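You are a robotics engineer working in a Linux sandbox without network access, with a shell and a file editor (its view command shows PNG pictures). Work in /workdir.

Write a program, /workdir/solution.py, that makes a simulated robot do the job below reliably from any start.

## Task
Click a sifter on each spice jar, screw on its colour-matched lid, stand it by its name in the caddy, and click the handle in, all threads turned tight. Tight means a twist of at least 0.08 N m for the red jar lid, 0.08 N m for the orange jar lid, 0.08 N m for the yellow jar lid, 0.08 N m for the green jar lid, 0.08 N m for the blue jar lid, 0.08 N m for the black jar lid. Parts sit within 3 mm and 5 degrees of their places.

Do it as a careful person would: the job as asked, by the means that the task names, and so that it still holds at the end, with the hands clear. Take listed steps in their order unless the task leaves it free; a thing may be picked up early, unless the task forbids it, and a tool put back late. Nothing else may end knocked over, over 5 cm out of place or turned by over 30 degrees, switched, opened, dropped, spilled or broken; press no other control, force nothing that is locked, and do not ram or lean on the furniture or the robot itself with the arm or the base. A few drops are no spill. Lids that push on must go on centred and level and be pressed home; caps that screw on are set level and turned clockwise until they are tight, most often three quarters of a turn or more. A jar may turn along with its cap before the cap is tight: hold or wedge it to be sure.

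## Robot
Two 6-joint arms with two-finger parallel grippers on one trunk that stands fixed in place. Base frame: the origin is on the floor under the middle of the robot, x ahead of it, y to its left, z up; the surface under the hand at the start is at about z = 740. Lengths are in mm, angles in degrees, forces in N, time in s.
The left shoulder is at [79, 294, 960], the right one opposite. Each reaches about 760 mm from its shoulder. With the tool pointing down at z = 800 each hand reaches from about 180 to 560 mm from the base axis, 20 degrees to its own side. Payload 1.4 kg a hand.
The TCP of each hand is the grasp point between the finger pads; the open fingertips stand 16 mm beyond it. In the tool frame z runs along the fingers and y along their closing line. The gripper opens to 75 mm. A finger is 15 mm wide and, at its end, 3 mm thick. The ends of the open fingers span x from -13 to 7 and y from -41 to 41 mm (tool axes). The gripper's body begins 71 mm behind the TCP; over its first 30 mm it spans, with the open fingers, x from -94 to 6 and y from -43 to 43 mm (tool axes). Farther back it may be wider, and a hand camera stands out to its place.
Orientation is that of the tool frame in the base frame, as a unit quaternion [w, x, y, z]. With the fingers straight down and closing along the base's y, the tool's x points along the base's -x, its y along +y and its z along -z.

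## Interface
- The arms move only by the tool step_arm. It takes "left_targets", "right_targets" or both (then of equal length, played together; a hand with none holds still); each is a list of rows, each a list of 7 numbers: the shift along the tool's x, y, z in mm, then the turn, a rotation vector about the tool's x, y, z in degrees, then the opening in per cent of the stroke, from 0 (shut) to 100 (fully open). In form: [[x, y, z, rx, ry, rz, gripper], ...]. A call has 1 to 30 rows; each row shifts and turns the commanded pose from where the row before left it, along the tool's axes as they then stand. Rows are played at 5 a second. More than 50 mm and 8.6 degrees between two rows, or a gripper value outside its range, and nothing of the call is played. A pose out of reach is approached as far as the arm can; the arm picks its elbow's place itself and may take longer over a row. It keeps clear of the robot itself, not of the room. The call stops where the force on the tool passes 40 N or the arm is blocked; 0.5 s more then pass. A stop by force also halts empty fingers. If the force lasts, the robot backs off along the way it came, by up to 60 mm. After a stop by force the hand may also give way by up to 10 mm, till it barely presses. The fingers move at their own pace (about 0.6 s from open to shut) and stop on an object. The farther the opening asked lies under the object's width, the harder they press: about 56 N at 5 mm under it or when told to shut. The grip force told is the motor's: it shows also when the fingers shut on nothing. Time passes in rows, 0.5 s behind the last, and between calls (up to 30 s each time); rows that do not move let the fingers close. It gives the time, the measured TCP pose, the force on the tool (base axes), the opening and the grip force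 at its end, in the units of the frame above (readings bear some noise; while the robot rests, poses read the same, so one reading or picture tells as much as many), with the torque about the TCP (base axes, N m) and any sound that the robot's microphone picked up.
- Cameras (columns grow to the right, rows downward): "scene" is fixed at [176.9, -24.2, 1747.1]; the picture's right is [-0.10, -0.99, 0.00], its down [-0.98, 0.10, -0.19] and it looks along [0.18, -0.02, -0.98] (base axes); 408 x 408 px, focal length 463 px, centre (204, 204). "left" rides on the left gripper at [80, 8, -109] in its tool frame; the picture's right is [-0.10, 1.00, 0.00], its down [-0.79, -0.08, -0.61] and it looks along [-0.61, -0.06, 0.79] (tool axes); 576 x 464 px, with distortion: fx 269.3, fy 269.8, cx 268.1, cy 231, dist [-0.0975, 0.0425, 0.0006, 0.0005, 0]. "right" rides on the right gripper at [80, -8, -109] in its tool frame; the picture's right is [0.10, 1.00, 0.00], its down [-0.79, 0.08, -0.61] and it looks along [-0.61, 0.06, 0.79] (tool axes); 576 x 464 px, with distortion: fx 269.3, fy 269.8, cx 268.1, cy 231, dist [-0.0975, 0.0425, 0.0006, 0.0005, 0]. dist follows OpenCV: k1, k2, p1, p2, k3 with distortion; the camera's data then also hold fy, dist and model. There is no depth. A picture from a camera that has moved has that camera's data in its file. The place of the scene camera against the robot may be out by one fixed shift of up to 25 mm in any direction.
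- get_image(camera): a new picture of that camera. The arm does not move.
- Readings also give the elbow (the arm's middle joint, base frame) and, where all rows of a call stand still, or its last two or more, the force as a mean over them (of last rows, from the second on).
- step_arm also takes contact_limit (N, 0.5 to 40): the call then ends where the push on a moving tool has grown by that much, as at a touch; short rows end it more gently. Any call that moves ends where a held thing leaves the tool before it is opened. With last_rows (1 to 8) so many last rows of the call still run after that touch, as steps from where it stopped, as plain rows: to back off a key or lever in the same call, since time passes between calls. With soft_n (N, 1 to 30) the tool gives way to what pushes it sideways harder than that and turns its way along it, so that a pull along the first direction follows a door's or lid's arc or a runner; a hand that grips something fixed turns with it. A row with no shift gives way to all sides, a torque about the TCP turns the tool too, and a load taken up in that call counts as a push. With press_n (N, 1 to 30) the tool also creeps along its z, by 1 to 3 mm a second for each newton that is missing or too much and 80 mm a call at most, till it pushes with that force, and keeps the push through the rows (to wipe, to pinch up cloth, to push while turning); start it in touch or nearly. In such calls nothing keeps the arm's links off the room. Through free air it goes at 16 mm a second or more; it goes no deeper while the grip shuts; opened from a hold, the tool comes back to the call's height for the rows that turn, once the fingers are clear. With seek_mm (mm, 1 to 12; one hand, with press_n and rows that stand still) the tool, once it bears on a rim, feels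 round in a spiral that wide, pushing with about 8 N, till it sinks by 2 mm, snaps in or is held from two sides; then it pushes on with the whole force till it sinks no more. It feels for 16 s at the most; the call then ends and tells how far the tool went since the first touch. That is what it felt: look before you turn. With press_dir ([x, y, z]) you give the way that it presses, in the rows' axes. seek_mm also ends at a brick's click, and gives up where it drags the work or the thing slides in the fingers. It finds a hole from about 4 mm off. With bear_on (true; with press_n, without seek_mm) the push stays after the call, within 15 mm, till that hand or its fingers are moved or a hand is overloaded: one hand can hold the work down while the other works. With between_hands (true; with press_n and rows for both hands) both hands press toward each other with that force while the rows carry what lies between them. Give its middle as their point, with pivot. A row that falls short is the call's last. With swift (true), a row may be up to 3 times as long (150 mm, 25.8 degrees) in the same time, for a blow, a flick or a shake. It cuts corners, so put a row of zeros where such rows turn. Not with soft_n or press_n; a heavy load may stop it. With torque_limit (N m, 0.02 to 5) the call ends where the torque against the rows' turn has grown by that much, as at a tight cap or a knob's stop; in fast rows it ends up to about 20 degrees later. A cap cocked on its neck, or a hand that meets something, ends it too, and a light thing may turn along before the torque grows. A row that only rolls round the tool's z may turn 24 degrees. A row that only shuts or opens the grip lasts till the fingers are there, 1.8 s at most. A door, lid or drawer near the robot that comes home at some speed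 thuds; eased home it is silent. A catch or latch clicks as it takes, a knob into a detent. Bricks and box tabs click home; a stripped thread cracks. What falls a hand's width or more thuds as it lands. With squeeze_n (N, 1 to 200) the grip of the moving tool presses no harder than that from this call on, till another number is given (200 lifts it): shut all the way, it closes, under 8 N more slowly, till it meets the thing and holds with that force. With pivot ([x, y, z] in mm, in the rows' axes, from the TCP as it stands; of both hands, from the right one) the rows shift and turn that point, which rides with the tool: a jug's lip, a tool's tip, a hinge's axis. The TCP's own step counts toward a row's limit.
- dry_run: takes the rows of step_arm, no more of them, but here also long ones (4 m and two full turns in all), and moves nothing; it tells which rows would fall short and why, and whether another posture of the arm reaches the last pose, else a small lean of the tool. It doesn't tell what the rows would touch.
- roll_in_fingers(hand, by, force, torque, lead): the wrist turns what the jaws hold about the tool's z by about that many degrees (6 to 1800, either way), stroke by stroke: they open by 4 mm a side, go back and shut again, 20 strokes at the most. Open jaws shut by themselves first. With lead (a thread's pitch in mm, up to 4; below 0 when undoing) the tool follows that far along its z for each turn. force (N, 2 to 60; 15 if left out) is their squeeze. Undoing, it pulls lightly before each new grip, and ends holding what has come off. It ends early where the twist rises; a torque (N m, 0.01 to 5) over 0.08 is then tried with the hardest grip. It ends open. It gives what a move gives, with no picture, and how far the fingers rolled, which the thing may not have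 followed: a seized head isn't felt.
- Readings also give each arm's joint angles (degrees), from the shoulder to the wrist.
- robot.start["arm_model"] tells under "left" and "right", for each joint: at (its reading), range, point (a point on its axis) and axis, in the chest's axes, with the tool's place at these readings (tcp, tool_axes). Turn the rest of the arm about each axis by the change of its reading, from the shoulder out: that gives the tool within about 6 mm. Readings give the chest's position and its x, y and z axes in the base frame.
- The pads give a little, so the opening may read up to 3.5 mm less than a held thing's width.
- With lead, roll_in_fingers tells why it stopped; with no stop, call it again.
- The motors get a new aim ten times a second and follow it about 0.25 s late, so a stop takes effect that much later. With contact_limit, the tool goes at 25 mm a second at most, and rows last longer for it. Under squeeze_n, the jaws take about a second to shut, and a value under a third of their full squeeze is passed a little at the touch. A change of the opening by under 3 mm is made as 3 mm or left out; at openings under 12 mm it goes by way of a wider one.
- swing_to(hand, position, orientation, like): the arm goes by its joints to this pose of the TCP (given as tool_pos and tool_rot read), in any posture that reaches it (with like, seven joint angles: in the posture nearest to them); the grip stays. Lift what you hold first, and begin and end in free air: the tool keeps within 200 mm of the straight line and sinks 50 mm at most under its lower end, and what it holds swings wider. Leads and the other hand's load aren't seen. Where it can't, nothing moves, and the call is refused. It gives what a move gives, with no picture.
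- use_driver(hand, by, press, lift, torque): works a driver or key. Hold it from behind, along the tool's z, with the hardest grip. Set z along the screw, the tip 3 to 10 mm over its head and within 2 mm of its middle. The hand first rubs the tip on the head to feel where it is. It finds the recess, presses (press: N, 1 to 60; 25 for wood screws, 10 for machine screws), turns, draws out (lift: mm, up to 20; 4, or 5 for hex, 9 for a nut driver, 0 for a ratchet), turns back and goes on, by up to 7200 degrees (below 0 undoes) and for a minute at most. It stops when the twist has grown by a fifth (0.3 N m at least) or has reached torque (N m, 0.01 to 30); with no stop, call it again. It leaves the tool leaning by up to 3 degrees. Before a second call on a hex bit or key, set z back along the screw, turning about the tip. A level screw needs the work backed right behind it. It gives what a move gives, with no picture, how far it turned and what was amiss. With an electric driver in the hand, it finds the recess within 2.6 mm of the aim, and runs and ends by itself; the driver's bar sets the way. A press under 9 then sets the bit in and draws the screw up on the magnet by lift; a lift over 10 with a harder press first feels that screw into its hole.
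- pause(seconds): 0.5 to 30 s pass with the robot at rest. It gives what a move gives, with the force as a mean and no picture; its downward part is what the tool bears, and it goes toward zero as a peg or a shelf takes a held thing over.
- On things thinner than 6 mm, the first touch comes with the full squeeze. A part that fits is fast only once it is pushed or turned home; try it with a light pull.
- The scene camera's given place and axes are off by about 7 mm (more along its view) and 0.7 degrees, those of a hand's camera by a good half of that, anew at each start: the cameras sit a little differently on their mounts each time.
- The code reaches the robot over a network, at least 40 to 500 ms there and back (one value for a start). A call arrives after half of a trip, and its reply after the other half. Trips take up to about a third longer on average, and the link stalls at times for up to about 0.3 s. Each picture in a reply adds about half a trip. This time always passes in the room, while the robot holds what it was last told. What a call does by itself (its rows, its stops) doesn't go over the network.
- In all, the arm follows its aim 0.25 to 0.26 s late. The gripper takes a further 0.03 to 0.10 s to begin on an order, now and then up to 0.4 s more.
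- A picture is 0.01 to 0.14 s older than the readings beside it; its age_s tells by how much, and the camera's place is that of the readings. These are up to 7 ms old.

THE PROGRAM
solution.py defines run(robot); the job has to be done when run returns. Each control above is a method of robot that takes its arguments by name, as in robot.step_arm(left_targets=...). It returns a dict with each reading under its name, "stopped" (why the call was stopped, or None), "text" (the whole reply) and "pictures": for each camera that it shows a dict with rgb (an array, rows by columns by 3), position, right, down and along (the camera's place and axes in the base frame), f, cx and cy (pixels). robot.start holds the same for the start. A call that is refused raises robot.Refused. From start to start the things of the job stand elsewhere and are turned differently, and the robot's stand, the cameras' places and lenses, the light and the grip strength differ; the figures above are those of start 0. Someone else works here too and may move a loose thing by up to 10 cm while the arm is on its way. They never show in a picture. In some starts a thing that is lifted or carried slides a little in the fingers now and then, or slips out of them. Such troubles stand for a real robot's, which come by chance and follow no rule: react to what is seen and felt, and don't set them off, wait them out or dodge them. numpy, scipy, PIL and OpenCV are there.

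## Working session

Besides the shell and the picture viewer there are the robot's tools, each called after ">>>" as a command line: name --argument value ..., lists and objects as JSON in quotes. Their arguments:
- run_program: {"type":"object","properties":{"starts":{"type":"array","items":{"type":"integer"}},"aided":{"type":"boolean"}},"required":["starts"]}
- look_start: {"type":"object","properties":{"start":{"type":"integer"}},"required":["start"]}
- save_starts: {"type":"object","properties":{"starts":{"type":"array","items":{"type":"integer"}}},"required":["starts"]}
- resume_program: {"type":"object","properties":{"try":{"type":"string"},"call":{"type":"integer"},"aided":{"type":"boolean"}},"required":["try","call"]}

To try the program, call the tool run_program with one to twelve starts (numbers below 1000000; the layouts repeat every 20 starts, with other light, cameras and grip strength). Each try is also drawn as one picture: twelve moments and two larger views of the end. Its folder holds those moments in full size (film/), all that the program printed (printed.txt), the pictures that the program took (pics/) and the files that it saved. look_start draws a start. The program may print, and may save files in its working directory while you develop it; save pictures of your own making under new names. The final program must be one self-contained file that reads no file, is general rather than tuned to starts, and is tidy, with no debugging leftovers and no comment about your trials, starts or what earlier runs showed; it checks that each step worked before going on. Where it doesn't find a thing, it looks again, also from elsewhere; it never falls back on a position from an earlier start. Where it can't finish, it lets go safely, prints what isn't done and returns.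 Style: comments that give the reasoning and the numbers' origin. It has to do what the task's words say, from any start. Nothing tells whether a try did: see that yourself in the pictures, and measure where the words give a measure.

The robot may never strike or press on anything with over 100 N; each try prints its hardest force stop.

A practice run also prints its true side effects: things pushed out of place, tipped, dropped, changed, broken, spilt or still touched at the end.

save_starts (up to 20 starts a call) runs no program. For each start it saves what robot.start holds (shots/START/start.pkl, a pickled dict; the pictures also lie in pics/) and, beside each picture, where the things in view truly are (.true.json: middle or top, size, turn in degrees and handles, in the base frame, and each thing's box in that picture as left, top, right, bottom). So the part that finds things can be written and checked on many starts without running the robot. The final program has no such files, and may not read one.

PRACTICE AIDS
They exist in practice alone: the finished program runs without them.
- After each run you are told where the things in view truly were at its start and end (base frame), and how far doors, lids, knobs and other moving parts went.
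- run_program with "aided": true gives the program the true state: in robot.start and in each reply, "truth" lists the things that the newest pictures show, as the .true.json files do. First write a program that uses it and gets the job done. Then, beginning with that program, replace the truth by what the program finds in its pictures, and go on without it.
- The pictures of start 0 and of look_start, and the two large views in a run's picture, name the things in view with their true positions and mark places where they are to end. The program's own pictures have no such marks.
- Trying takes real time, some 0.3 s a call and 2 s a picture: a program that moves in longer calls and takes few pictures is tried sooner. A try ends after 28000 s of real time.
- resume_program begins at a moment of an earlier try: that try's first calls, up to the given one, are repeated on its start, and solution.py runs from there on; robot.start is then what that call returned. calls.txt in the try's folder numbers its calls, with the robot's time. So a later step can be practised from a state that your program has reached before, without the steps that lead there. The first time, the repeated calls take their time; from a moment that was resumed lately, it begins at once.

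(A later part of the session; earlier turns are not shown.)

```bash
cd /workdir; cat src/d_measure.py
```

```text
# --------------------------------------------------------------------------
# The things' shapes, as measured in close pictures (mm, from the underside)
# --------------------------------------------------------------------------

SIFTER_R, SIFTER_H = 19.0, 9.0
LID_R, LID_H = 23.0, 22.0
JAR_H, SIFTED_H, CAPPED_H = 80.0, 81.3, 84.0    # a jar: bare, with its sifter, with its lid tight
SIFTER_RESTS, LID_RESTS = 73.0, 67.0    # their undersides when laid on a jar, before the click or turn
THREAD_PITCH = 4.0                      # so a lid comes down on its seat after 450 degrees
CADDY_SIZE = np.array([204.0, 160.0, 30.0])
WELL_R, WELL_FLOOR = 23.3, 8.0
# Where each spice's name stands in the caddy; a name's label has the colour of its jar's label and lid.
WELLS = {"green": (-66, 36), "blue": (0, 36), "black": (66, 36),            # thyme, garlic, pepper
         "red": (-66, -36), "orange": (0, -36), "yellow": (66, -36)}        # paprika, cayenne, curry
LABEL_Y, LABEL_SIZE = 69.3, np.array([52.0, 15.0])
STAND_SIZE, STAND_FLOOR = np.array([96.0, 52.0, 22.0]), 4.0
GRIP_Z, GRIP_R, LEG_X, LEG_R = 135.5, 8.9, 33.0, 3.9        # the handle
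HANDLE_RESTS, HANDLE_FLOOR = 9.0, 7.0   # its legs' ends in the caddy, before and after the click

# A finger's two edges as its hand's camera sees them: tool x, y beyond the pad, z.
FINGER_SLANT = np.array([[5.4, 0, 16.1], [-5.3, 0, 15.4], [-17.5, 0.3, 3.7], [-30.5, 1.0, -11.4],
                         [-46.5, 2.4, -27.0]])
FINGER_BACK = np.array([[5.2, 3.3, 14.1], [5.3, 5.3, 2.8], [5.1, 7.8, -10.8], [4.9, 17.1, -32.5],
                        [5.9, 24.3, -52.5]])

DARKER, EITHER, BRIGHTER = -1, 0, 1     # the inside of an outline against its outside


def arc(radius, z, count, middle=0.0, half=np.pi, centre=(0, 0), inside=EITHER):
    """Part of a level circle: points, the way out of the outline, and its contrast."""
    angles = middle + half * ((np.arange(count) + 0.5) * 2 / count - 1)
    out = np.c_[np.cos(angles), np.sin(angles), np.zeros(count)]
    return out * radius + [*centre, z], out, np.cross(UP, out), inside


def segment(start, end, out, count, inside=EITHER):
    start, end = np.asarray(start, float), np.asarray(end, float)
    share = (np.arange(count)[:, None] + 0.5) / count
    way = (end - start) / np.linalg.norm(end - start)
    return start + share * (end - start), np.tile(out, (count, 1)), np.tile(way, (count, 1)), inside


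def flanks(eye, start, end, radius, count):
    """The two sides of a rod, as seen from eye."""
    start, end = np.asarray(start, float), np.asarray(end, float)
    axis = (end - start) / np.linalg.norm(end - start)
    sight = eye - start - axis * ((eye - start) @ axis)
    distance = np.linalg.norm(sight)
    if distance < 1.5 * radius:
        return []
    sight, near = sight / distance, radius / distance
    outs = [near * sight + side * np.sqrt(1 - near ** 2) * np.cross(axis, sight) for side in (-1, 1)]
    sides = [segment(start + radius * out, end + radius * out, out, count) for out in outs]
    return [(*(np.vstack([a, b]) for a, b in zip(sides[0][:3], sides[1][:3])), EITHER)]


def rectangle(size, z, centre=(0, 0), count=5):
    corners = np.array([[1, 1], [-1, 1], [-1, -1], [1, -1], [1, 1]]) * size[:2] / 2 + centre
    sides = [segment([*(0.9 * a + 0.1 * b), z], [*(0.1 * a + 0.9 * b), z], out, count)
             for a, b, out in zip(corners, corners[1:], ([0, 1, 0], [-1, 0, 0], [0, -1, 0], [1, 0, 0]))]
    return (*(np.vstack([side[i] for side in sides]) for i in range(3)), EITHER)


def outlines(thing, eye):
    """The edges that a thing shows toward eye (given in its own frame)."""
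    toward, distance = np.arctan2(eye[1], eye[0]), np.hypot(eye[0], eye[1])
    near = np.arccos(min(1.0, LID_R / max(distance, 1.0)))      # half the side that faces the eye

    def sifter(z):
        return [arc(18.8, z, 32), arc(1.7, z, 8)]

    def lid(z):
        found = [arc(22.6, z - 0.2, 28, toward + np.pi, np.pi - near)]
        if near > 0.6:
            found += [arc(22.6, z - LID_H, 14, toward, 0.8 * near)]
        return found + flanks(eye, [0, 0, z - LID_H + 2], [0, 0, z - 2], 22.8, 4)

    if thing.kind == "fingers":
        found = []
        for side, (edge, out) in itertools.product((-1, 1), ((FINGER_SLANT, -1), (FINGER_BACK, 1))):
            edge = (edge + [0, thing.holder.width / 2, 0]) * [1, side, 1]
            pieces = [segment(a, b, [0, side * out, 0], 5) for a, b in zip(edge, edge[1:])]
            found.append((*(np.vstack([piece[i] for piece in pieces]) for i in range(3)), DARKER))
        return found
    if thing.kind == "sifter":
        return sifter(SIFTER_H)
    if thing.kind == "lid":
        return lid(LID_H)
    if thing.kind == "jar":
        found = flanks(eye, [0, 0, 29], [0, 0, 52], 22.4, 7)      # along the label
        if near > 1.0:
            # The spice ends sharply against the glass, but garlic is too pale: its label serves.
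            for z in (28.5, 52.5) if thing.colour == "blue" else (5.2, 56.0):
                found += [arc(22.4, z, 14, toward, 0.7 * near)]
        if thing.top == "lid":
            return found + lid(height_of(thing))
        if thing.top == "sifter":
            return found + sifter(SIFTED_H)
        return found + [arc(14.35, JAR_H, 32, inside=DARKER)]
    if thing.kind == "caddy":
        z = CADDY_SIZE[2]
        found = [rectangle(CADDY_SIZE, z, count=10)]
        for x, y in WELLS.values():
            found += [arc(WELL_R, z, 20, centre=(x, y), inside=DARKER),
                      rectangle(LABEL_SIZE, z, (x, np.sign(y) * LABEL_Y), 3)]
        return found + [arc(4.5, z, 8, centre=(x, 0), inside=DARKER) for x in (-LEG_X, LEG_X)]
    if thing.kind == "stand":
        return [rectangle(STAND_SIZE, STAND_SIZE[2], count=8)]
    found = flanks(eye, [-17, 0, GRIP_Z], [17, 0, GRIP_Z], GRIP_R, 8)
    for x in (-LEG_X, LEG_X):
        found += flanks(eye, [x, 0, 4], [x, 0, GRIP_Z - 24], LEG_R, 20)
        found += [arc(LEG_R, 2.5, 4, np.arctan2(-eye[1], x - eye[0]), 0.6, (x, 0))]     # its rounded end
    return found


def height_of(thing):
    if thing.kind == "jar":
        capped = max(CAPPED_H, LID_RESTS + LID_H - THREAD_PITCH * thing.turned / 360)
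        return {None: JAR_H, "sifter": SIFTED_H, "lid": capped}[thing.top]
    return {"sifter": SIFTER_H, "lid": LID_H, "caddy": CADDY_SIZE[2], "stand": STAND_SIZE[2],
            "handle": GRIP_Z + GRIP_R}[thing.kind]


def behind_drum(eye, points, radius, height):
    """Which points an upright cylinder on the origin hides from eye."""
    sight = eye - points
    a = (sight[:, :2] ** 2).sum(1) + 1e-9
    b = (sight[:, :2] * points[:, :2]).sum(1)
    span = np.sqrt(np.maximum(b * b - a * ((points[:, :2] ** 2).sum(1) - radius ** 2), 0))
    ends = np.sort((np.array([[0], [height]]) - points[:, 2]) / (sight[:, 2] + 1e-9), 0)
    return np.maximum((-b - span) / a, ends[0]).clip(0) < np.minimum((-b + span) / a, ends[1]).clip(None, 1)


def behind_box(eye, points, size):
    with np.errstate(divide="ignore", invalid="ignore"):
        low = (size * [-0.5, -0.5, 0] - points) / (eye - points)
        high = (size * [0.5, 0.5, 1] - points) / (eye - points)
    return np.maximum(np.minimum(low, high).max(1), 0) < np.minimum(np.maximum(low, high).min(1), 1)


def hides(thing, eye, points):
    back = inverse(thing.pose())
    eye, points = carry(back, eye), carry(back, points)
    if thing.kind in ("caddy", "stand"):
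        return behind_box(eye, points, CADDY_SIZE if thing.kind == "caddy" else STAND_SIZE)
    if thing.kind == "handle":
        return np.zeros(len(points), bool)
    return behind_drum(eye, points, SIFTER_R + 1 if thing.kind == "sifter" else LID_R + 1, height_of(thing))


def hide_hand(view, arm):
    pose = arm.pose()
    tip = np.vstack([FINGER_SLANT[:4], FINGER_BACK[:3], [[5.4, 3, 16.1]]])
    root = np.vstack([FINGER_SLANT[3:], FINGER_BACK[2:], [[-75, 6, -50], [6, 6, -62], [6, 28, -62]]])
    for side, part in itertools.product((-1, 1), (tip, root)):
        view.hide(carry(pose, (part + [0, arm.width / 2, 0]) * [1, side, 1]), 3)
    view.hide(carry(pose, list(itertools.product((-94, 8), (-66, 66), (-60, -130)))), 3)


# --------------------------------------------------------------------------
# Measuring: fit the outlines to a picture's edges and update the belief
# --------------------------------------------------------------------------

class Trace:
    """The visible outline points of one thing in one view."""

    def __init__(self, view, thing, others):
        self.thing = thing
        pose = thing.pose()
        parts = outlines(thing, carry(inverse(pose), view.eye))
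        local, out, way = (np.vstack([part[i] for part in parts]) for i in range(3))
        part = np.concatenate([np.full(len(p[0]), i) for i, p in enumerate(parts)])
        inside = np.concatenate([np.full(len(p[0]), p[3]) for p in parts])
        points = carry(pose, local)
        pixels = view.project(points)
        tangent = view.project(carry(pose, local + 0.1 * way)) - pixels
        normal = tangent[:, ::-1] * [1, -1] / (np.linalg.norm(tangent, axis=1, keepdims=True) + 1e-9)
        normal *= np.sign(((view.project(carry(pose, local + 0.1 * out)) - pixels) * normal).sum(1))[:, None]
        keep = view.shows(pixels) & ((points - view.eye) @ view.pose[:3, 2] > 30)
        for other in others:
            if other is not thing and keep.any():
                keep &= ~hides(other, view.eye, points)
        self.share = keep.mean()
        self.local, self.normal, self.part, self.inside = local[keep], normal[keep], part[keep], inside[keep]

    def __len__(self):
        return len(self.local)

    def thinned(self, step):
        self.local, self.normal, self.part, self.inside = (
            values[::step] for values in (self.local, self.normal, self.part, self.inside))
        return self

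    def points(self):
        return carry(self.thing.pose(), self.local)

    def contrast(self, view, pixels, step, image=None):
        """Colour step across the outline, were it at these pixels (any leading axes)."""
        change = view.sample(pixels - step * self.normal, image) - view.sample(pixels + step * self.normal, image)
        return np.linalg.norm(change, axis=-1) * (change.sum(-1) * self.inside >= 0)

    def edges(self, view, reach):
        """Offsets along the normals to the best edge within reach pixels, and which are sound."""
        pixels = view.project(self.points())
        offsets = np.arange(-reach - 0.5, reach + 0.6, 0.5)
        profile = self.contrast(view, pixels + offsets[:, None, None] * self.normal, 0.5)
        peaks = (profile[1:-1] >= profile[2:]) & (profile[1:-1] > profile[:-2])
        merit = peaks * profile[1:-1] * np.exp(-0.5 * (offsets[1:-1, None] / reach) ** 2)
        best, each = merit.argmax(0) + 1, np.arange(len(self))
        low, top, high = (profile[best + i, each] for i in (-1, 0, 1))
        offset = offsets[best] + 0.25 * (low - high) / np.minimum(low - 2 * top + high, -1e-6)
        # Grain and wood figure stay under some 8 grey levels a pixel.
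        return offset, (merit.max(0) > 0) & (top > 9)


class Survey:
    """Fits things to one view. camera_of gives the camera's pose from the belief's values;
    things are all that may stand in the way."""

    def __init__(self, belief, view, camera_of, camera_index, things):
        self.belief, self.view, self.things = belief, view, things
        self.camera_of, self.camera_index = camera_of, camera_index
        self.support = {}       # thing: share of its visible outline that lies on an edge
        self.visible = {}       # thing: share of its outline that is in sight
        self.blurred = {}

    def traces(self, things):
        self.view.pose = self.camera_of(self.belief.mean)
        traces = [Trace(self.view, thing, self.things) for thing in things]
        return [trace for trace in traces if len(trace) >= 12]

    def pixel_slopes(self, trace, camera_slopes):
        """How the trace's pixels move with each of the belief's values: points x 2 x values."""
        points, thing = trace.points(), trace.thing
        pixels = self.view.project(points)
        push = np.stack([self.view.project(points + 0.01 * axis) - pixels for axis in np.eye(3)], -1) / 0.01

        def by_twist(centre):
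            return np.concatenate([push, np.radians(np.cross((points - centre)[:, None], push))], -1)

        return (by_twist(thing.at) @ self.belief.slopes(thing.pose, thing.depends_on)
                - by_twist(self.view.eye) @ camera_slopes)

    def merits(self, trace, shifts, blur):
        """How well the outline lies on edges after each of these shifts (pixels) of its points."""
        if blur not in self.blurred:
            self.blurred[blur] = cv2.GaussianBlur(self.view.smooth, (0, 0), 0.5 * blur)
        pixels = self.view.project(trace.points()) + shifts
        contrast = trace.contrast(self.view, pixels, 0.7 * blur, self.blurred[blur]) * self.view.shows(pixels)
        return np.sqrt(np.minimum(contrast, 70)).sum(1)

    def search(self, things):
        """Try the three ways in which the belief leaves these outlines most freedom, on a grid
        over three deviations, and go to where they fit the picture best."""
        traces = [trace.thinned(3 if len(things) > 2 else 1) for trace in self.traces(things)]
        if not traces:
            return
        camera_slopes = self.belief.slopes(self.camera_of, self.camera_index)
        slopes = [self.pixel_slopes(trace, camera_slopes) for trace in traces]
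        flat = np.vstack([s.reshape(-1, s.shape[-1]) for s in slopes])
        gain = self.belief.cov @ flat.T
        power, ways = np.linalg.eigh(flat @ gain)
        power, ways = np.maximum(power[::-1][:3], 1e-9), ways[:, ::-1][:, :3]
        spread = np.sqrt(2 * power / len(flat))         # pixels, root mean square
        pitch = max(1.0, (spread.prod() / 25) ** (1 / 3), spread[0] / 10)
        axes = [np.arange(-np.ceil(3 * s / pitch), np.ceil(3 * s / pitch) + 1) * pitch / s
                if s > 0.4 * pitch else [0.0] for s in spread]
        grid = np.array([g for g in itertools.product(*axes) if np.linalg.norm(g) < 3.6])
        changes = gain @ ways / np.sqrt(power)
        merit = sum(self.merits(trace, np.einsum("pav,gv->gpa", slope @ changes, grid), pitch)
                    for trace, slope in zip(traces, slopes))
        self.belief.mean = self.belief.mean + changes @ grid[np.argmax(merit * (1 - 0.005 * (grid ** 2).sum(1)))]

    def align(self, things, prior, most):
        """Slide each outline by itself to its best fit, by so many pixels at most, and move the
        belief to where most of them agree."""
        cov, rows, shifts = self.belief.cov, [], []
        camera_slopes = self.belief.slopes(self.camera_of, self.camera_index)
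        for trace in self.traces(things):
            slope = self.pixel_slopes(trace, camera_slopes).mean(0)
            reach = int(min(most, 3 * np.sqrt(np.trace(slope @ cov @ slope.T)) + 1))
            grid = np.array(list(itertools.product(range(-reach, reach + 1), repeat=2)), float)
            merit = self.merits(trace, grid[:, None], 1.5) * (1 - 0.05 * (grid ** 2).sum(1) / reach ** 2)
            rows.append(slope)
            shifts.append(grid[merit.argmax()] + slope @ (self.belief.mean - prior))
        if rows:
            rows, shifts = np.vstack(rows), np.concatenate(shifts)
            noise = np.full(len(shifts), 2.0)
            for _ in range(5):
                change = cov @ rows.T @ np.linalg.solve(rows @ cov @ rows.T + np.diag(noise), shifts)
                noise = 0.5 + np.repeat(((shifts - rows @ change) ** 2).reshape(-1, 2).sum(1), 2)
            self.belief.mean = prior + change

    def refine(self, things, prior, reach):
        """One Gauss-Newton step; returns the information that the edges give."""
        count = len(prior)
        information, pull = np.zeros((count, count)), np.zeros(count)
        traces = self.traces(things)
        camera_slopes = self.belief.slopes(self.camera_of, self.camera_index)
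        for trace in traces:
            offset, sound = trace.edges(self.view, reach)
            self.support[trace.thing] = np.mean(sound & (np.abs(offset) < 0.9))
            self.visible[trace.thing] = trace.share
            if sound.mean() < 0.4 or (reach <= 2 and self.support[trace.thing] < 0.4):
                continue
            slopes = np.einsum("pav,pa->pv", self.pixel_slopes(trace, camera_slopes), trace.normal)
            # Edges are good to 0.3 px each; glare swells or shrinks a whole outline by
            # about as much, and shading shifts it by half of that.
            noise = np.diag(0.3 ** 2 * (1 + (offset / (0.3 * reach)) ** 2) ** 2 + 1e6 * ~sound)
            noise += (trace.part[:, None] == trace.part) * (0.3 ** 2 + 0.15 ** 2 * trace.normal @ trace.normal.T)
            weighted = np.linalg.solve(noise, slopes).T
            information += weighted @ slopes
            pull += weighted @ (offset * sound + slopes @ (self.belief.mean - prior))
        cov = self.belief.cov
        self.belief.mean = prior + np.linalg.solve(np.eye(count) + cov @ information, cov @ pull)
        return information

    def run(self, subjects=None):
        belief = self.belief
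        prior, prior_cov = belief.mean.copy(), belief.cov
        things = [trace.thing for trace in self.traces(subjects or self.things)]
        for in_hand in (False, True):
            self.search([thing for thing in things if isinstance(thing.holder, Arm) == in_hand])
        for most in (12, 5):
            self.align(things, prior, most)
        for reach in (4, 3, 2, 2):
            information = self.refine(things, prior, reach)
        cov = np.linalg.solve(np.eye(len(prior)) + prior_cov @ information, prior_cov)
        belief.cov = (cov + cov.T) / 2
        self.view.pose = self.camera_of(belief.mean)
        return self

    def sees(self, thing):
        return self.support.get(thing, 0) >= 0.5

    def misses(self, thing):
        return self.visible.get(thing, 0) > 0.5 and self.support[thing] < 0.4
```

```bash
cd /workdir; cat src/e_find.py src/f_room.py
```

```text
# --------------------------------------------------------------------------
# Finding: colour patterns, looked for all over the table
# --------------------------------------------------------------------------

CELL = 3.0
GRID = np.stack(np.meshgrid(np.arange(120, 900, CELL), np.arange(-660, 540, CELL), indexing="ij"), -1)

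# A tint is log red/green, log blue/green and log brightness, each less that of the table,
# which takes out the light's and the camera's cast.
TINTS = {
    "table": (0, 0, 0), "white": (-0.14, 0.18, 0.6), "glass": (-0.15, 0.17, 0.2),
    "wood": (0.17, -0.13, -0.36), "well": (0.12, -0.04, -0.75),
    "red lid": (0.93, 0.14, -0.4), "orange lid": (0.51, -0.72, -0.18), "yellow lid": (0.04, -0.85, 0.06),
    "green lid": (-0.75, -0.36, -0.37), "blue lid": (-0.65, 0.79, -0.3), "black lid": (-0.17, 0.23, -0.72),
    "red spice": (0.5, 0.09, -0.58), "orange spice": (0.45, -0.02, -0.38), "yellow spice": (0.11, -0.44, -0.26),
    "green spice": (-0.17, -0.1, -0.47), "blue spice": (-0.08, 0.04, 0.16), "black spice": (-0.08, 0.14, -0.56),
    "red label": (0.35, 0.08, -0.1), "orange label": (0.24, -0.1, 0.1), "yellow label": (0.04, -0.5, 0.07),
    "green label": (-0.22, -0.05, 0.0), "blue label": (-0.14, 0.43, 0.0), "black label": (-0.06, 0.12, -0.2)}

# The first two values of the tint of a jar's label or a lid's side, which don't catch the glare.
HUES = {"red": (0.76, 0.03), "orange": (0.49, -0.58), "yellow": (0.1, -0.9),
        "green": (-0.53, -0.33), "blue": (-0.34, 0.6), "black": (-0.06, 0.1)}


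def ring(radius, count, centre=(0, 0)):
    return arc(radius, 0, count, centre=centre)[0][:, :2]


def pattern(thing, filled):
    """What a thing looks like from above: tint, height, points and weight. A weight below zero
    marks where that tint must end. A perfect match scores 1. filled: the caddy's wells with jars."""
    def disc(tint, z, radius):
        return [(tint, z, np.vstack([ring(radius - 4, 12), ring(radius / 4, 4)]), 1),
                (tint, z, ring(radius + 5, 16), -1)]

    if thing.kind == "sifter" or thing.top == "sifter":
        return disc("white", height_of(thing), SIFTER_R)
    if thing.kind == "lid" or thing.top == "lid":
        return disc(thing.colour + " lid", height_of(thing), LID_R)
    if thing.kind == "jar":
        return [("glass", JAR_H, ring(16, 16), 0.5), ("glass", JAR_H, ring(7, 8), -0.2),
                (thing.colour + " spice", JAR_H, ring(7, 8), 0.5),
                (thing.colour + " spice", JAR_H, ring(16, 16), -0.2), ("table", JAR_H, ring(16, 16), -0.5)]
    if thing.kind == "caddy":
        z = CADDY_SIZE[2]
        between = [(x, y) for x in (-96, -33, 33, 96) for y in (-56, -16, 16, 56)]
        parts = [("wood", z, np.array(between + [(-66, 0), (0, 0), (66, 0)]), 0.3)]
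        for colour, (x, y) in WELLS.items():
            label = np.array([(x + dx, np.sign(y) * LABEL_Y) for dx in (-18, 0, 18)])
            if colour in filled:
                parts += [(colour + " lid", WELL_FLOOR + CAPPED_H, ring(17, 6, (x, y)), 0.7 / 6)]
            else:
                parts += [("well", z, ring(13, 3, (x, y)), 0.3 / 6), (colour + " label", z, label, 0.4 / 6)]
        return parts
    z = STAND_SIZE[2]
    return [("wood", z, np.array([(x, y) for x in (-42, -20, 0, 20, 42) for y in (-19, 19)]), 0.7),
            ("wood", z, rectangle(STAND_SIZE + 16, z, count=4)[0][:, :2], -0.7),
            ("wood", STAND_FLOOR + GRIP_Z, np.array([(-14, 0), (0, 0), (14, 0)]), 0.3)]


class Chart:
    """A view laid out on level planes over the table."""

    def __init__(self, view):
        self.view, self.planes, self.likenesses = view, {}, {}
        colours, shown = self.plane(0.0)
        middle = shown & (np.abs(GRID - [450, -80]) < [220, 320]).all(-1)
        self.table = np.median(colours[middle], 0) if middle.sum() > 500 else None

    def plane(self, z):
        if z not in self.planes:
            points = np.dstack([GRID, np.full(GRID.shape[:2], TABLE + z)])
            pixels = self.view.project(points)
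            image = cv2.GaussianBlur(self.view.smooth, (0, 0), 0.01 + 1.2 * self.view.dist.any())
            ahead = (points - self.view.eye) @ self.view.pose[:3, 2] > 40
            self.planes[z] = self.view.sample(pixels, image), self.view.shows(pixels) & ahead
        return self.planes[z]

    def tints(self, colours):
        logs = np.log((colours + 12) / (self.table + 12))      # 12 grey levels calm the dark's grain
        return np.stack([logs[..., 0] - logs[..., 1], logs[..., 2] - logs[..., 1], logs.mean(-1)], -1)

    def colour(self, tint):
        red, blue, bright = TINTS[tint]
        return (self.table + 12) * np.exp(np.array([red, 0, blue]) + bright - (red + blue) / 3) - 12

    def likeness(self, tint, z, sheen=0.0):
        """0 to 1 for each cell. Hues hold to 0.06; strong colours also vary in strength."""
        if (tint, z, sheen) not in self.likenesses:
            colours, shown = self.plane(z)
            # Light adds up before the picture's gamma of about 2.
            expected = np.sqrt(self.colour(tint) ** 2 + sheen * self.colour("white") ** 2)
            distances = []
            for wanted in self.tints(np.array([expected, np.minimum(expected, 252)])):      # it may burn out
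                off, strength = self.tints(colours) - wanted, np.hypot(*wanted[:2])
                along = off[..., :2] @ wanted[:2] / (strength + 1e-9)
                across = (off[..., :2] ** 2).sum(-1) - along ** 2
                distances.append(across / (0.06 + 0.1 * strength) ** 2 + (along / (0.05 + 0.3 * strength)) ** 2
                                 + (off[..., 2] / 0.35) ** 2)
            self.likenesses[tint, z, sheen] = (np.exp(-np.minimum(*distances) / 2) * shown).astype(np.float32)
        return self.likenesses[tint, z, sheen]

    def scores(self, thing, filled):
        """For each cell, how well the thing would fit there, and at which turn."""
        best, turn = np.full(GRID.shape[:2], -1.0, np.float32), np.zeros(GRID.shape[:2])
        rim, (rows, columns) = 45, best.shape
        # A lid's glossy top may mirror a lamp, which washes its colour out.
        sheens = (0.0, 0.06, 0.18, 0.4) if "lid" in (thing.kind, thing.top) else (0.0,)
        yaws = range(0, {"caddy": 360, "stand": 180}.get(thing.kind, 1), 4)
        for sheen, yaw in itertools.product(sheens, yaws):
            score = np.full_like(best, -0.4 * sheen)
            for tint, z, points, weight in pattern(thing, filled):
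                image = np.pad(self.likeness(tint, z, sheen), rim)
                cells = np.rint(points @ rot([0, 0, yaw])[:2, :2].T / CELL).astype(int) + rim
                score += weight / len(cells) * sum(image[i:i + rows, j:j + columns] for i, j in cells)
            turn[score > best] = yaw
            best = np.maximum(best, score)
        # A picture of it on the instruction card has no table round it.
        around = ndimage.uniform_filter(self.likeness("table", 0.0), 41 if thing.kind != "caddy" else 101)
        return best * np.clip(around / 0.15, 0, 1), turn

    def colour_of(self, thing, others):
        """The colour of a jar's label or a lid's side, or None if too little of it shows."""
        view, pose = self.view, thing.pose()
        eye = carry(inverse(pose), view.eye)
        heights = np.linspace(32, 48, 5) if thing.kind == "jar" else np.linspace(4, 19, 5)
        points = carry(pose, np.vstack([arc(22.5, z, 9, np.arctan2(eye[1], eye[0]), 0.7)[0] for z in heights]))
        pixels = view.project(points)
        shown = view.shows(pixels) & ~np.any([hides(o, view.eye, points) for o in others if o is not thing], 0)
        if shown.sum() < 25 or np.hypot(*eye[:2]) < 45:
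            return None
        tints = self.tints(view.sample(pixels)[shown])
        hue = np.median(tints[tints[:, 2] <= np.median(tints[:, 2]), :2], 0)      # without the white lettering
        return min(HUES, key=lambda colour: np.linalg.norm(hue - HUES[colour]))


# --------------------------------------------------------------------------
# The room: what stands where, and what the hand would touch
# --------------------------------------------------------------------------

LOOSE_IN_STAND = np.array([0.5, 0.5, 0.5, 2.0, 0.3, 0.7])       # the handle may lean by some degrees in it


def footprint(thing):
    """Half length, half width and corner radius of the space that a thing takes on the table."""
    return {"sifter": (0, 0, SIFTER_R), "lid": (0, 0, LID_R), "jar": (0, 0, LID_R),
            "caddy": (*CADDY_SIZE[:2] / 2, 0), "stand": (*STAND_SIZE[:2] / 2, 0),
            "handle": (LEG_X - 3, 0, GRIP_R)}[thing.kind]


def gap_to(thing, points):
    """Level distance from points to a thing's footprint."""
    pose, (length, width, radius) = thing.pose(), footprint(thing)
    local = (np.asarray(points)[..., :2] - pose[:2, 3]) @ rot([0, 0, bearing(pose[:3, 0])])[:2, :2]
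    return np.linalg.norm(np.maximum(np.abs(local) - [length, width], 0), axis=-1) - radius


def hand_points(width):
    """Points on the hand's hull in the tool frame: fingers, rails, motor, camera and wrist."""
    points = []
    for z, front, thick in ((16, -5, 3), (10, -11, 4.2), (4, -17.5, 5.3), (-3, -24, 6.5), (-11, -30.5, 8),
                            (-20, -40, 12), (-30, -50, 16.5), (-41, -68, 21), (-53, -90, 24.5)):
        points += itertools.product(np.linspace(front, 5.5, 2 - int(front / 14)),
                                    (-width / 2 - thick, width / 2 + thick), [z])
    points += itertools.product(np.linspace(-94, 8, 5), np.linspace(-62, 62, 6), (-60, -90))
    points += itertools.product((74, 102), (-22, 0, 22), (-104, -132))
    points += itertools.product((25, 50), (-12, 12), [-108])
    for z in (-125, -165, -200):
        points += list(arc(36, z, 8, centre=(-44, 0))[0])
    return np.array(points, float)


class Obstacles:
    """Things as upright blocks with rounded corners, with the table and the robot's own plate."""

    def __init__(self, things, plate_shift):
        blocks = [(*t.at[:2], bearing(t.pose()[:3, 0]), *footprint(t), t.at[2] + height_of(t)) for t in things]
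        blocks.append((plate_shift, 0, 0, 164, 434, 0, 860))
        self.x, self.y, yaw, self.length, self.width, self.radius, self.top = np.array(blocks).T[:, :, None]
        self.cos, self.sin = np.cos(np.radians(yaw)), np.sin(np.radians(yaw))

    def distances(self, points):
        x, y = points[:, 0] - self.x, points[:, 1] - self.y
        aside = np.hypot(np.maximum(np.abs(self.cos * x + self.sin * y) - self.length, 0),
                         np.maximum(np.abs(self.cos * y - self.sin * x) - self.width, 0)) - self.radius
        above = points[:, 2] - self.top
        return np.where((aside > 0) & (above > 0), np.hypot(aside, above), np.maximum(aside, above)).min(0)

    def clearance(self, pose, hull):
        """mm to spare, beyond what the hand may stray: 2 mm at the TCP and 3 degrees about it."""
        points, lever = carry(pose, hull), np.linalg.norm(hull, axis=1)
        off_table = (points[:, 2] - TABLE - 4)[np.hypot(hull[:, 0], hull[:, 2] - 8) > 22]     # the pads may skim it
        return min((self.distances(points) - 2 - 0.05 * lever).min(), off_table.min())


class Room:
    def __init__(self, robot):
        self.robot = robot
        belief = self.belief = Belief()
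        self.arms = [Arm(robot, hand, belief) for hand in SIDE]
        self.scene_pose = given_pose(robot.start["pictures"]["scene"])
        self.scene_error = belief.add([12, 12, 20, 0.6, 0.6, 0.6])
        self.caddy, self.stand, self.handle = (Thing(belief, kind) for kind in ("caddy", "stand", "handle"))
        self.jars = [Thing(belief, "jar", colour) for colour in WELLS]
        self.lids = [Thing(belief, "lid", colour) for colour in WELLS]
        self.sifters = [Thing(belief, "sifter") for _ in WELLS]
        self.handle.put(frame(UP * STAND_FLOOR), LOOSE_IN_STAND, self.stand)
        self.all_lids = list(self.lids)     # self.lids and self.sifters hold those not yet on a jar
        self.attempt = None     # the grip in use: thing, arm, heading and pitch
        self.failed = []        # the grips with which something went wrong
        self.missed = set()     # things not seen where they were believed to be
        self.bare = np.zeros(GRID.shape[:2], bool)      # table that is known to be table

    @property
    def things(self):
        return [self.caddy, self.stand, self.handle, *self.jars, *self.lids, *self.sifters]

    @property
    def known(self):
        return [t for t in self.things if t.rough is not None and getattr(t.holder, "rough", 0) is not None]

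    def lid_of(self, jar):
        return next(lid for lid in self.all_lids if lid.colour == jar.colour)

    def obstacles(self, *but):
        return Obstacles([t for t in self.known if t not in but and not isinstance(t.holder, Arm)],
                         max(self.belief.mean[arm.foot[0]] for arm in self.arms))

    def scene_camera(self, values):
        return nudged(self.scene_pose, values[self.scene_error])

    def look(self, arm):
        picture = self.robot.get_image(camera=arm.hand)["pictures"][arm.hand]
        arm.note_picture(picture)
        view = View(picture, arm.camera())
        if arm.finger_sightings < 2 and not arm.held:
            self.sight_fingers(arm, view)
        hide_hand(view, arm)
        survey = self.study(Survey(self.belief, view, arm.camera, np.r_[arm.index, arm.mount], self.known))
        chart = Chart(view)
        for thing in self.jars + self.lids if chart.table is not None else ():
            if thing.holder is None and thing in survey.things and survey.sees(thing):
                thing.votes[chart.colour_of(thing, survey.things)] += 1
        return survey

    def sort_colours(self):
        """From above, paprika and cayenne look much alike: go by what the close pictures have shown."""
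        for group in [jar for jar in self.jars if jar.top != "lid"], self.lids:
            def merit(colours):
                return sum(t.votes[colour] + (t.colour == colour) / 2 for t, colour in zip(group, colours))

            for thing, colour in zip(group, max(itertools.permutations([t.colour for t in group]), key=merit)):
                thing.colour = colour

    def sight_fingers(self, arm, view):
        """The fingers show how the camera sits on the hand, if what is behind them is bright."""
        before = self.belief.mean.copy(), self.belief.cov.copy()
        survey = Survey(self.belief, view, arm.camera, np.r_[arm.index, arm.mount], [arm.fingers]).run()
        if survey.support.get(arm.fingers, 0) >= 0.85:
            arm.finger_sightings += 1
        else:
            self.belief.mean, self.belief.cov = before
        view.pose = arm.camera()

    def look_from_above(self):
        picture = self.robot.get_image(camera="scene")["pictures"]["scene"]
        view = View(picture, self.scene_camera(self.belief.mean))
        return self.study(Survey(self.belief, view, self.scene_camera, self.scene_error, self.known))

    def map_table(self, view):
        """Where a thing may be set down: among the parts, or on wood 45 mm from all else."""
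        points = np.c_[GRID.reshape(-1, 2), np.full(GRID.size // 2, TABLE)]
        wood = ndimage.uniform_filter(Chart(view).likeness("table", 0.0), 3) > 0.35
        taken = np.any([hides(t, view.eye, points) for t in self.known], 0).reshape(wood.shape)
        among = np.zeros(wood.shape, np.uint8)
        cells = np.array([(t.at[:2] - GRID[0, 0])[::-1] / CELL for t in self.known], np.int32)
        cv2.fillConvexPoly(among, cv2.convexHull(cells), 1)
        inner = ndimage.distance_transform_edt(wood | ndimage.binary_dilation(taken | (among > 0), iterations=3))
        regions = ndimage.label((inner * CELL > 45) | (among > 0))[0]
        self.bare = regions == regions[among > 0][0]

    def study(self, survey):
        """Measure what is known; then look for what is unknown or no longer in its place."""
        survey.run()
        self.missed = {t for t in self.known if not survey.sees(t)
                       and (t in self.missed or t.holder is None and survey.misses(t))}
        wanted = [t for t in self.things if t is not self.handle and (t.rough is None or t in self.missed)]
        if wanted:
            self.find(survey, wanted)
            survey.things = self.known
        return survey

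    def find(self, survey, wanted):
        chart = Chart(survey.view)
        if chart.table is None:
            return
        filled = [jar.colour for jar in self.jars if jar.holder is self.caddy]
        scores = {thing: chart.scores(thing, filled) for thing in wanted}
        for _ in range(len(wanted) + 8):
            placed = [t for t in self.known if t not in scores and t.holder is None]
            free = np.min([gap_to(t, GRID) for t in placed] + [np.full(GRID.shape[:2], 99)], 0)
            options = []
            for thing, (score, turn) in scores.items():
                # A thing is moved by 10 cm at most, and like things are laid out together.
                near = [thing] if thing.rough is not None else [t for t in placed if t.kind == thing.kind]
                stray = np.min([gap_to(t, GRID) for t in near], 0) if near else 0
                merit = (score - np.maximum(stray - 130, 0) / 1500) * (free > sum(footprint(thing)[1:]) - 8)
                cell = np.unravel_index(merit.argmax(), merit.shape)
                if merit[cell] > 0.4:
                    # The caddy goes first, as parts of it look like the stand, and the black lid last.
                    rank = {"caddy": 1, "black lid": -1}.get(str(thing), 0)
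                    options.append((rank + merit[cell], thing, cell, turn[cell]))
            if not options:
                return
            _, thing, cell, yaw = max(options, key=lambda option: option[0])
            if self.confirm(survey, thing, GRID[cell], yaw):
                del scores[thing]
            else:
                scores[thing][0][np.linalg.norm(GRID - GRID[cell], axis=-1) < 20] = 0

    def confirm(self, survey, thing, place, yaw):
        """Accept a match of colours if the thing's outline fits there too."""
        before, camera = (thing.rough is not None and thing.local(), thing.holder), survey.view.pose
        thing.stand(*place, yaw, spread=3.0)
        check = Survey(self.belief, survey.view, lambda values: camera, [], self.known).run([thing])
        # The caddy's colours can't be mistaken; wood on wood and glass have faint edges.
        if check.support.get(thing, 0) < {"caddy": 0.3, "stand": 0.5, "jar": 0.58}.get(thing.kind, 0.66):
            thing.rough = None
            if before[0] is not False:
                thing.put(before[0], Thing.ON_TABLE * 2, before[1])
            return False
        thing.votes.clear()
        survey.support[thing], survey.visible[thing] = check.support[thing], check.visible[thing]
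        self.missed.discard(thing)
        top = thing.at + UP * height_of(thing)

        def placed_by(values):
            error = survey.camera_of(values) @ inverse(camera)
            eye, way = carry(error, camera[:3, 3]), error[:3, :3] @ (top - camera[:3, 3])
            return frame(eye + way * (top[2] - eye[2]) / way[2], [0, 0, rotvec(error[:3, :3])[2]])

        self.belief.loosen(thing.index, Thing.ON_TABLE * 1.5)
        self.belief.tie(thing.index, self.belief.slopes(placed_by, survey.camera_index))
        return True
```

```bash
cd /workdir; cat src/g_plan.py; cat trial.py; cat sb.sh lg.sh
```

```text
# --------------------------------------------------------------------------
# Planning: which arm holds a thing how, and by which way it goes
# --------------------------------------------------------------------------

BITE = np.array([-1.0, 0.0, 8.0])       # the point of the pads that a thing's axis runs through
PITCHES = (0, 10, 20, 28, 35, 40, 45, 50, -12)      # forward for reach, back to lift the camera over the plate
SLACK = 3.5                             # degrees kept from any joint's limit when planning
SPARE = 15.0                            # the fingers open this much wider than what they take
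TURN_OPENING = 62.0
NOWHERE = np.array([5000.0, 0.0, TABLE])


def width_of(thing):
    return 2 * {"sifter": SIFTER_R, "lid": LID_R, "jar": LID_R, "handle": GRIP_R}[thing.kind]


def bite_height(thing, pitch):
    if thing.kind == "sifter":
        # As deep as the fingertips' lower corner allows, with 1.4 mm left over the table.
        return 1.4 + 8.1 * np.cos(np.radians(pitch)) + 5.4 * abs(np.sin(np.radians(pitch)))
    if thing.kind == "lid":
        return 13.0 + max(pitch, 0) / 25
    return CAPPED_H - 10 if thing.fast else 48.0       # an open jar by its body, above its weight


def grasp(thing, base, heading, pitch):
    """The tool's pose that holds a round thing whose underside is at base."""
    return pointing(base + UP * bite_height(thing, pitch), heading, pitch) @ frame(-BITE)


def hull_of(thing):
    """Points round the underside of a thing, in its own frame."""
    if thing.kind == "handle":
        return np.array([[x, 0, z] for x in (-LEG_X, LEG_X) for z in (0, 40)], float)
    return np.vstack([arc(width_of(thing) / 2, 0, 10)[0], np.zeros(3)])


def comfort(arm, pose, hull, obstacles):
    """How good a pose is to work in, with 35 mm of straight lift from it; None if it won't do."""
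    free = min(arm.slack_at(pose), arm.slack_at(raised(pose, 35)))
    clear = obstacles.clearance(pose, hull) if free >= SLACK else -1
    if clear < 0:
        return None
    return min(free, 14) / 14 + min(clear, 10) / 6 - abs(arm.chain.polar(pose)[3]) / 250


def headings(arm, base):
    return bearing(base - arm.chain.foot) + np.arange(-110, 111, 10)


class Planner(Room):
    def holds(self, thing, base, grips=None, ignore=()):
        """For each grip (arm, pitch) that can hold the thing at base: its merit and best heading.
        A round thing may be taken at one heading and set down at another, but only at one pitch."""
        obstacles = self.obstacles(thing, *ignore)
        hull, found = hand_points(width_of(thing) + SPARE), {}
        for arm, pitch in itertools.product(self.arms, PITCHES) if grips is None else grips:
            if apart(base, arm.chain.foot) > 540 + 4 * max(pitch, 0):
                continue
            options = [(comfort(arm, grasp(thing, base, heading, pitch), hull, obstacles), heading)
                       for heading in headings(arm, base)]
            options = [(merit - abs(pitch) / 90 - self.mishaps(thing, arm, heading, pitch), heading)
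                       for merit, heading in options if merit is not None]
            if options:
                found[arm, pitch] = max(options)
        return found

    def mishaps(self, thing, arm, heading, pitch):
        """What has gone wrong with a grip speaks against it, and against those like it."""
        return sum(0.7 for failed in self.failed if failed[:2] == (thing, arm)
                   and abs(wrapped(failed[2] - heading)) < 45 and abs(failed[3] - pitch) < 15)

    def turning_range(self, arm, jar, base):
        """The widest run of headings through which the upright hand can turn a lid on this jar."""
        lid, obstacles, hull = self.lid_of(jar), self.obstacles(jar), hand_points(TURN_OPENING)
        best, run = [], []
        for heading in headings(arm, base)[1:-1]:
            fits = comfort(arm, grasp(lid, base + UP * (CAPPED_H - LID_H), heading, 0), hull, obstacles)
            run = run + [heading] if fits is not None else []
            best = max(best, run, key=len)
        return (best[0], best[-1]) if len(best) > 12 else None

    def spots(self, thing, gap):
        """Free places for a thing, every 12 mm, and how far each is from the nearest other thing."""
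        places = GRID[::4, ::4][self.bare[::4, ::4]]
        gaps = np.min([gap_to(t, places) for t in self.known if t is not thing and t.holder is None], 0)
        gaps -= width_of(thing) / 2
        return np.c_[places, np.full(len(places), TABLE)][gaps > gap], gaps[gaps > gap]

    @contextlib.contextmanager
    def supposing(self, thing, place):
        """Plan as if a thing stood at place."""
        rough, holder = thing.rough, thing.holder
        thing.rough, thing.holder = frame(place - self.belief.mean[thing.index[:3]]), None
        yield
        thing.rough, thing.holder = rough, holder

    def loose(self):
        return [t for t in self.known if t.holder is None and t.kind in ("sifter", "lid", "jar")]

    def ease(self, thing, grips):
        """How well a thing can be taken where it stands; a jar's lid also needs room to be turned."""
        merit = max([-1.5] + [merit for merit, _ in self.holds(thing, thing.at, grips).values()])
        if thing.kind == "jar":
            return merit / 3 + 3 * (thing.fast or self.turnable(thing))
        return merit

    def turnable(self, jar):
        return any(self.turning_range(arm, jar, jar.at) for arm in self.arms)

    def best_spot(self, thing, gap, liking, judge):
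        """The free place that judge rates best and that least hinders the work on its neighbours,
        out of the likeliest hundred that lie apart."""
        unhindered = {}

        def hindrance(place):
            total = 0.0
            for other in self.loose():
                # The hand stands out 115 mm from what it holds.
                if other is not thing and apart(other.at, place) < 115 + 2 * LID_R:
                    if other not in unhindered:
                        with self.supposing(thing, NOWHERE):
                            grips = foremost(self.holds(other, other.at))
                            unhindered[other] = grips, self.ease(other, grips)
                    with self.supposing(thing, place):
                        total += unhindered[other][1] - self.ease(other, unhindered[other][0])
            return total

        places, gaps = self.spots(thing, gap)
        likings = np.minimum(gaps, 50) / 40 + liking(places)
        tried, found, harmless = [], [], 0
        for i in np.argsort(-likings):
            if harmless == 5 or len(tried) == 100:
                break
            if all(apart(places[i], other) > 25 for other in tried):
                tried.append(places[i])
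                merit = judge(places[i])
                if merit is not None:
                    harm = hindrance(places[i])
                    found.append((merit + likings[i] - 2 * harm, i))
                    harmless += harm < 0.7
        return places[max(found)[1]] if found else None

    def halfway(self, thing, here, there):
        """A place to which a thing can be taken with a grip of here, to go on with one of there."""
        def judge(place):
            middle = self.holds(thing, place, dict.fromkeys(foremost(here) + foremost(there)))
            legs = shared(here, middle), shared(middle, there)
            return None if None in legs else legs[0][0] + legs[1][0]

        def liking(places):
            beyond = [np.min([np.maximum(distances(places, arm.chain.foot) - 400 - 4 * pitch, 0)
                              for arm, pitch in foremost(grips)], 0) for grips in (here, there)]
            return -sum(beyond) / 60 - np.maximum(290 - places[:, 0], 0) / 60 - distances(places, thing.at) / 800

        return self.best_spot(thing, 12, liking, judge) if here and there else None

    def bench(self, jar, here):
        """A place to which a jar can be taken and at which a lid can be turned on it, best by the
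        arm that can also fetch that lid."""
        lid = self.lid_of(jar)
        fetchers = [arm for arm, _ in self.holds(lid, lid.at, [(arm, 0) for arm in self.arms])]
        others = [other for other in self.jars if other is not jar and other in self.known]

        def judge(place):
            ranges = {arm: self.turning_range(arm, jar, place) for arm in self.arms}
            merits = [(span[1] - span[0]) / 100 + (arm in fetchers) for arm, span in ranges.items() if span]
            leg = merits and shared(here, self.holds(jar, place, list(here)))
            return leg[0] + max(merits) if leg else None

        def liking(places):
            beyond = {arm: np.maximum(distances(places, arm.chain.foot) - 410, 0) / 25 for arm in self.arms}
            crowding = sum(np.maximum(95 - distances(places, other.at), 0) for other in others) / 15
            return (np.max([(arm in fetchers) / 2 - beyond[arm] for arm in self.arms], 0) - crowding
                    - np.maximum(265 - places[:, 0], 0) / 25 - distances(places, jar.at) / 500)

        return self.best_spot(jar, 22, liking, judge) if here else None

    def handle_grasps(self, arm):
        """Ways for this arm to take the handle where it is and hold it in the caddy, either way round:
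        merit, the tool's pose in the handle's frame, and the handle's in the caddy's. The bar is round,
        so the fingers may come from any side as long as they close across it."""
        handle, found = self.handle, []
        hull, obstacles, source = hand_points(width_of(handle) + 2 * SPARE), self.obstacles(handle), handle.pose()
        seats = [frame(UP * HANDLE_FLOOR, [0, 0, turn]) for turn in (0, 180)]
        if handle.holder is self.caddy:
            seats = [handle.rough]
        for azimuth, tilt, sign in itertools.product(range(0, 360, 8), range(0, 61, 6), (1, -1)):
            fingers = level(azimuth, np.sin(np.radians(tilt))) - UP * np.cos(np.radians(tilt))
            across = sign * np.cross([1, 0, 0], fingers) / np.hypot(*fingers[1:])
            grip = frame(UP * GRIP_Z, np.c_[np.cross(across, fingers), across, fingers]) @ frame(-BITE)
            taking = comfort(arm, source @ grip, hull, obstacles)
            for seat in seats if taking is not None else ():
                pose = self.caddy.pose() @ seat @ grip
                setting = comfort(arm, pose, hull, obstacles)
                if setting is None or handle.holder is self.stand and arm.slack_at(raised(pose, CAPPED_H + 15)) < SLACK:
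                    continue
                # The camera should have both legs' ends well in its picture, and the soft wrist
                # should bear little of the push (its lever in m).
                ends = carry(inverse(grip @ arm.camera_mount), [[-LEG_X, 0, 0], [LEG_X, 0, 0]])
                outside = np.maximum(np.abs(ends[:, :2] / ends[:, 2:]) - [0.8, 0.7], 0).max()
                lever = np.abs(arm.chain.torques(arm.chain.solve(pose), UP, self.caddy.at)[3:]).max()
                merit = (taking + setting - tilt / 100 - 4 * outside * (handle.holder is self.stand) - 20 * lever
                         - self.mishaps(handle, arm, *attitude(source @ grip)[:2]))
                found.append((merit, grip, seat))
        return found

    def viewpoints(self, place):
        """Poses, from three sides, in which a hand's camera has a place in view ahead of the fingers."""
        hull, obstacles = hand_points(STROKE), self.obstacles()
        arms = sorted(self.arms, key=lambda arm: apart(place, arm.chain.foot))
        for aside in (0, 60, -60):
            for arm, pitch in itertools.product(arms, (0, 15, 30, 45)):
                heading = bearing(place[:2] - arm.chain.foot[:2]) + aside
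                pose = pointing([*place[:2], TABLE + 40], heading, pitch) @ frame(UP * -150)
                if arm.slack_at(pose) >= SLACK and obstacles.clearance(pose, hull) > 10:
                    yield arm, pose
                    break

    def route(self, arm, goal):
        """Poses to goal: up, across and down. A load goes as low as is clear, in case it slips; the empty
        hand keeps over the jars' height, in case one has been moved."""
        start, hull = arm.pose(), hand_points(max(arm.width, arm.opening * STROKE / 100))
        if arm.held:
            hull = np.vstack([hull, carry(arm.held.local(), hull_of(arm.held))])
        obstacles, ends = self.obstacles(), np.array([arm.chain.polar(start), arm.chain.polar(goal)])

        def leg(first, last):
            way = twist(arm.chain.unpolar(first), arm.chain.unpolar(last))
            rows = max(np.linalg.norm(way[:3]) / (28 if arm.held else 36),
                       np.abs(last - first + [0, 0, 0, last[1] - first[1], 0, 0])[[1, 3, 4, 5]].max() / 6.5)
            return [arm.reachable(arm.chain.unpolar(first + (last - first) * share))
                    for share in eased(rows)] if rows > 0.05 else []

        lowest = min(TABLE + CAPPED_H + 40, ends[:, 2].max() if arm.held else np.inf)
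        for height in [*np.arange(lowest, 1070, 20), *np.arange(lowest - 20, TABLE, -20)]:
            tops = ends.copy()
            tops[:, 2] = np.maximum(tops[:, 2], height)
            across = leg(*tops)
            if all(pose is not None and obstacles.clearance(pose, hull) > 7 for pose in across):
                poses = leg(ends[0], tops[0]) + across + leg(tops[1], ends[1])
                if all(pose is not None for pose in poses):
                    return poses
        raise Setback(f"no clear way for the {arm.hand} arm")


def distances(places, point):
    return np.linalg.norm(places[:, :2] - point[:2], axis=1)


def foremost(grips):
    """The two best grips of each arm."""
    ranked = sorted(grips, key=lambda grip: -grips[grip][0])
    return [grip for hand in SIDE for grip in [g for g in ranked if g[0].hand == hand][:2]]


def shared(here, there):
    """The best grip that serves at both places: merit, arm, pitch and the two headings."""
    options = [(here[grip][0] + there[grip][0], *grip, here[grip][1], there[grip][1])
               for grip in here if grip in there]
    return max(options, key=lambda option: option[0], default=None)
"""dev wrapper: logs, annotated pictures, state snapshots"""
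import sys; sys.path.insert(0,'/workdir')
import dev, os, pickle, time, traceback, numpy as np, cv2
COL={'paprika':'red','cayenne':'orange','curry':'yellow','thyme':'green','garlic':'blue','pepper':'black'}
def build(src=None):
    S=dev.load(src); sys.modules['sol']=S; return S
class Stop(BaseException): pass
def instrument(S,R,out,pics=True,snap=True):
    def log(*a): print('[%d|%.0f]'%(R.n,R.clock),*a,file=out,flush=True)
    S.print=lambda *a,**k:(log('PRINT',*a),print(*a))
    S.log=log; depth=[0]
    def fmt(x):
        if isinstance(x,S.Arm): return x.hand[0].upper()
        if isinstance(x,(float,np.floating)): return '%.1f'%x
        if isinstance(x,np.ndarray): return str(np.round(x[:3,3] if x.ndim==2 else x,1))
        if isinstance(x,(tuple,list)): return '('+','.join(map(fmt,x))+')'
        return '' if callable(x) or isinstance(x,dict) else str(x)
    def wrap(cls,name,after=None,before=True):
        if not hasattr(cls,name): return
        f=getattr(cls,name)
        def g(s,*a,**k):
            if before: log(name,*map(fmt,a))
            r=f(s,*a,**k)
            if after: after(s,r,*a)
            return r
        setattr(cls,name,g)
    for n in 'pick set_down shift insert press_home click_sifter put_lid_on turn_lid tighten stand_in_well fit_handle put_back comb_table overview'.split(): wrap(S.Job,n)
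    wrap(S.Job,'clasp',lambda s,r,a,t,*_:log('  clasped w=%.1f'%a.width,'local',fmt(t.local())),False)
    def settled(a,r,goal,point,*_): log('  settled',fmt(a.miss(goal,point)),'rot',fmt(S.twist(goal,a.pose())[3:]))
    wrap(S.Arm,'settle',settled,False)
    def bore(a,r,poses,forces,point,*_): log('  bear F=%.0f'%forces[-1],'miss',fmt(a.miss(poses[-1],point)),'z=%.1f'%(S.carry(a.pose(),point)[2]-740),'hd=%.0f'%S.attitude(a.pose())[0],'ft',fmt(a.force),'tq=%.3f'%a.twist,'w=%.1f'%a.width,a.reply.get('heard') or '')
    wrap(S.Arm,'bear',bore,False)
    study=S.Room.study
    def st(s,survey):
        before={t:t.at.copy() for t in s.known}; held={a:(a.held,a.held.local()) for a in s.arms if a.held}; ap={a:a.pose() for a in s.arms}
        t0=time.process_time(); r=study(s,survey); R.k+=1
        a=next((a for a in s.arms if a.mount[0] in survey.camera_index),None)
        sup=[v for t,v in survey.support.items() if survey.visible[t]>.5]
        msg='  pic %d %s n=%d sup=%.2f'%(R.k,a.hand if a else 'scene',len(sup),np.median(sup) if sup else 0)
        if a: msg+=' dhand '+fmt(S.twist(ap[a],a.pose())[:3])
        for a,(h,l) in held.items(): msg+=' held %.2f d%s'%(survey.support.get(h,0),fmt(S.twist(l,h.local())))
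        mv=['%s%s'%(t,fmt(t.at-before[t])) for t in s.known if t in before and t.holder is None and np.linalg.norm(t.at-before[t])>4]
        if mv and R.k>4: msg+=' MOVED '+';'.join(mv)
        new=[str(t) for t in s.known if t not in before]
        if new: msg+=' new %d'%len(new)
        if s.missed: msg+=' MISSED '+','.join(map(str,s.missed))
        log(msg,'cpu %.1f'%(time.process_time()-t0))
        if pics: os.makedirs('ann',exist_ok=True); cv2.imwrite('ann/%03d.jpg'%R.k,dev.draw(S,survey),[cv2.IMWRITE_JPEG_QUALITY,85])
        return r
    S.Room.study=st
    sc=S.Room.sort_colours
    def sort(s):
        b=[t.colour for t in s.jars+s.all_lids]; sc(s)
        if b!=[t.colour for t in s.jars+s.all_lids]: log('RECOLOURED',[(c,str(t),dict(t.votes)) for c,t in zip(b,s.jars+s.all_lids) if c!=t.colour])
    S.Room.sort_colours=sort
    ns=S.Job.next_step
    def nx(s):
        if snap:
            os.makedirs('state',exist_ok=True); rs=[(o,o.robot) for o in [s,*s.arms]]
            for o,_ in rs: o.robot=None
            pickle.dump(s,open('state/%d.pkl'%R.n,'wb'))
            for o,r in rs: o.robot=r
        t0=time.process_time(); r=ns(s); log('--- next (plan %.1fs)'%(time.process_time()-t0)); return r
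    S.Job.next_step=nx
    return log
def run(robot,mode=None):
    open('src.py','w').write(dev.source())
    S=build(); R=dev.Recorder(robot); log=instrument(S,R,open('log.txt','w'))
    try:
        if mode: mode(S,R,int(os.getcwd().split('start')[-1].split('_')[0]))
        else: S.run(R)
    except Stop: log('STOP')
    except Exception: log(traceback.format_exc()); print(traceback.format_exc()[-400:])
    log('END')
def restore(S,R,run,n):
    j=pickle.load(open(f'/workdir/runs/{run}/state/{n}.pkl','rb'))
    for o in [j,*j.arms]: o.robot=R
    return j
#!/bin/bash
# sb.sh run n [before] [after]
f=/workdir/runs/$1/log.txt; l=$(grep -n "PRINT" $f | sed -n "$2p" | cut -d: -f1); a=$((l-${3:-8})); b=$((l+${4:-2}))
sed -n "${a},${b}p" $f | sed 's/\.0,/,/g; s/\.0\]/]/g; s/  */ /g; s/ cpu.*//; s/; the commanded pose.*//; s/(the readings.*//; s/PRINT Setback/SB/' | cut -c1-${5:-170}
#!/bin/bash
tail -n +${2:-1} /workdir/runs/$1/log.txt | sed 's/, \[740.0, 820.0\]//; s/\.0,/,/g; s/\.0\]/]/g; s/  */ /g' | cut -c1-${3:-220}
```

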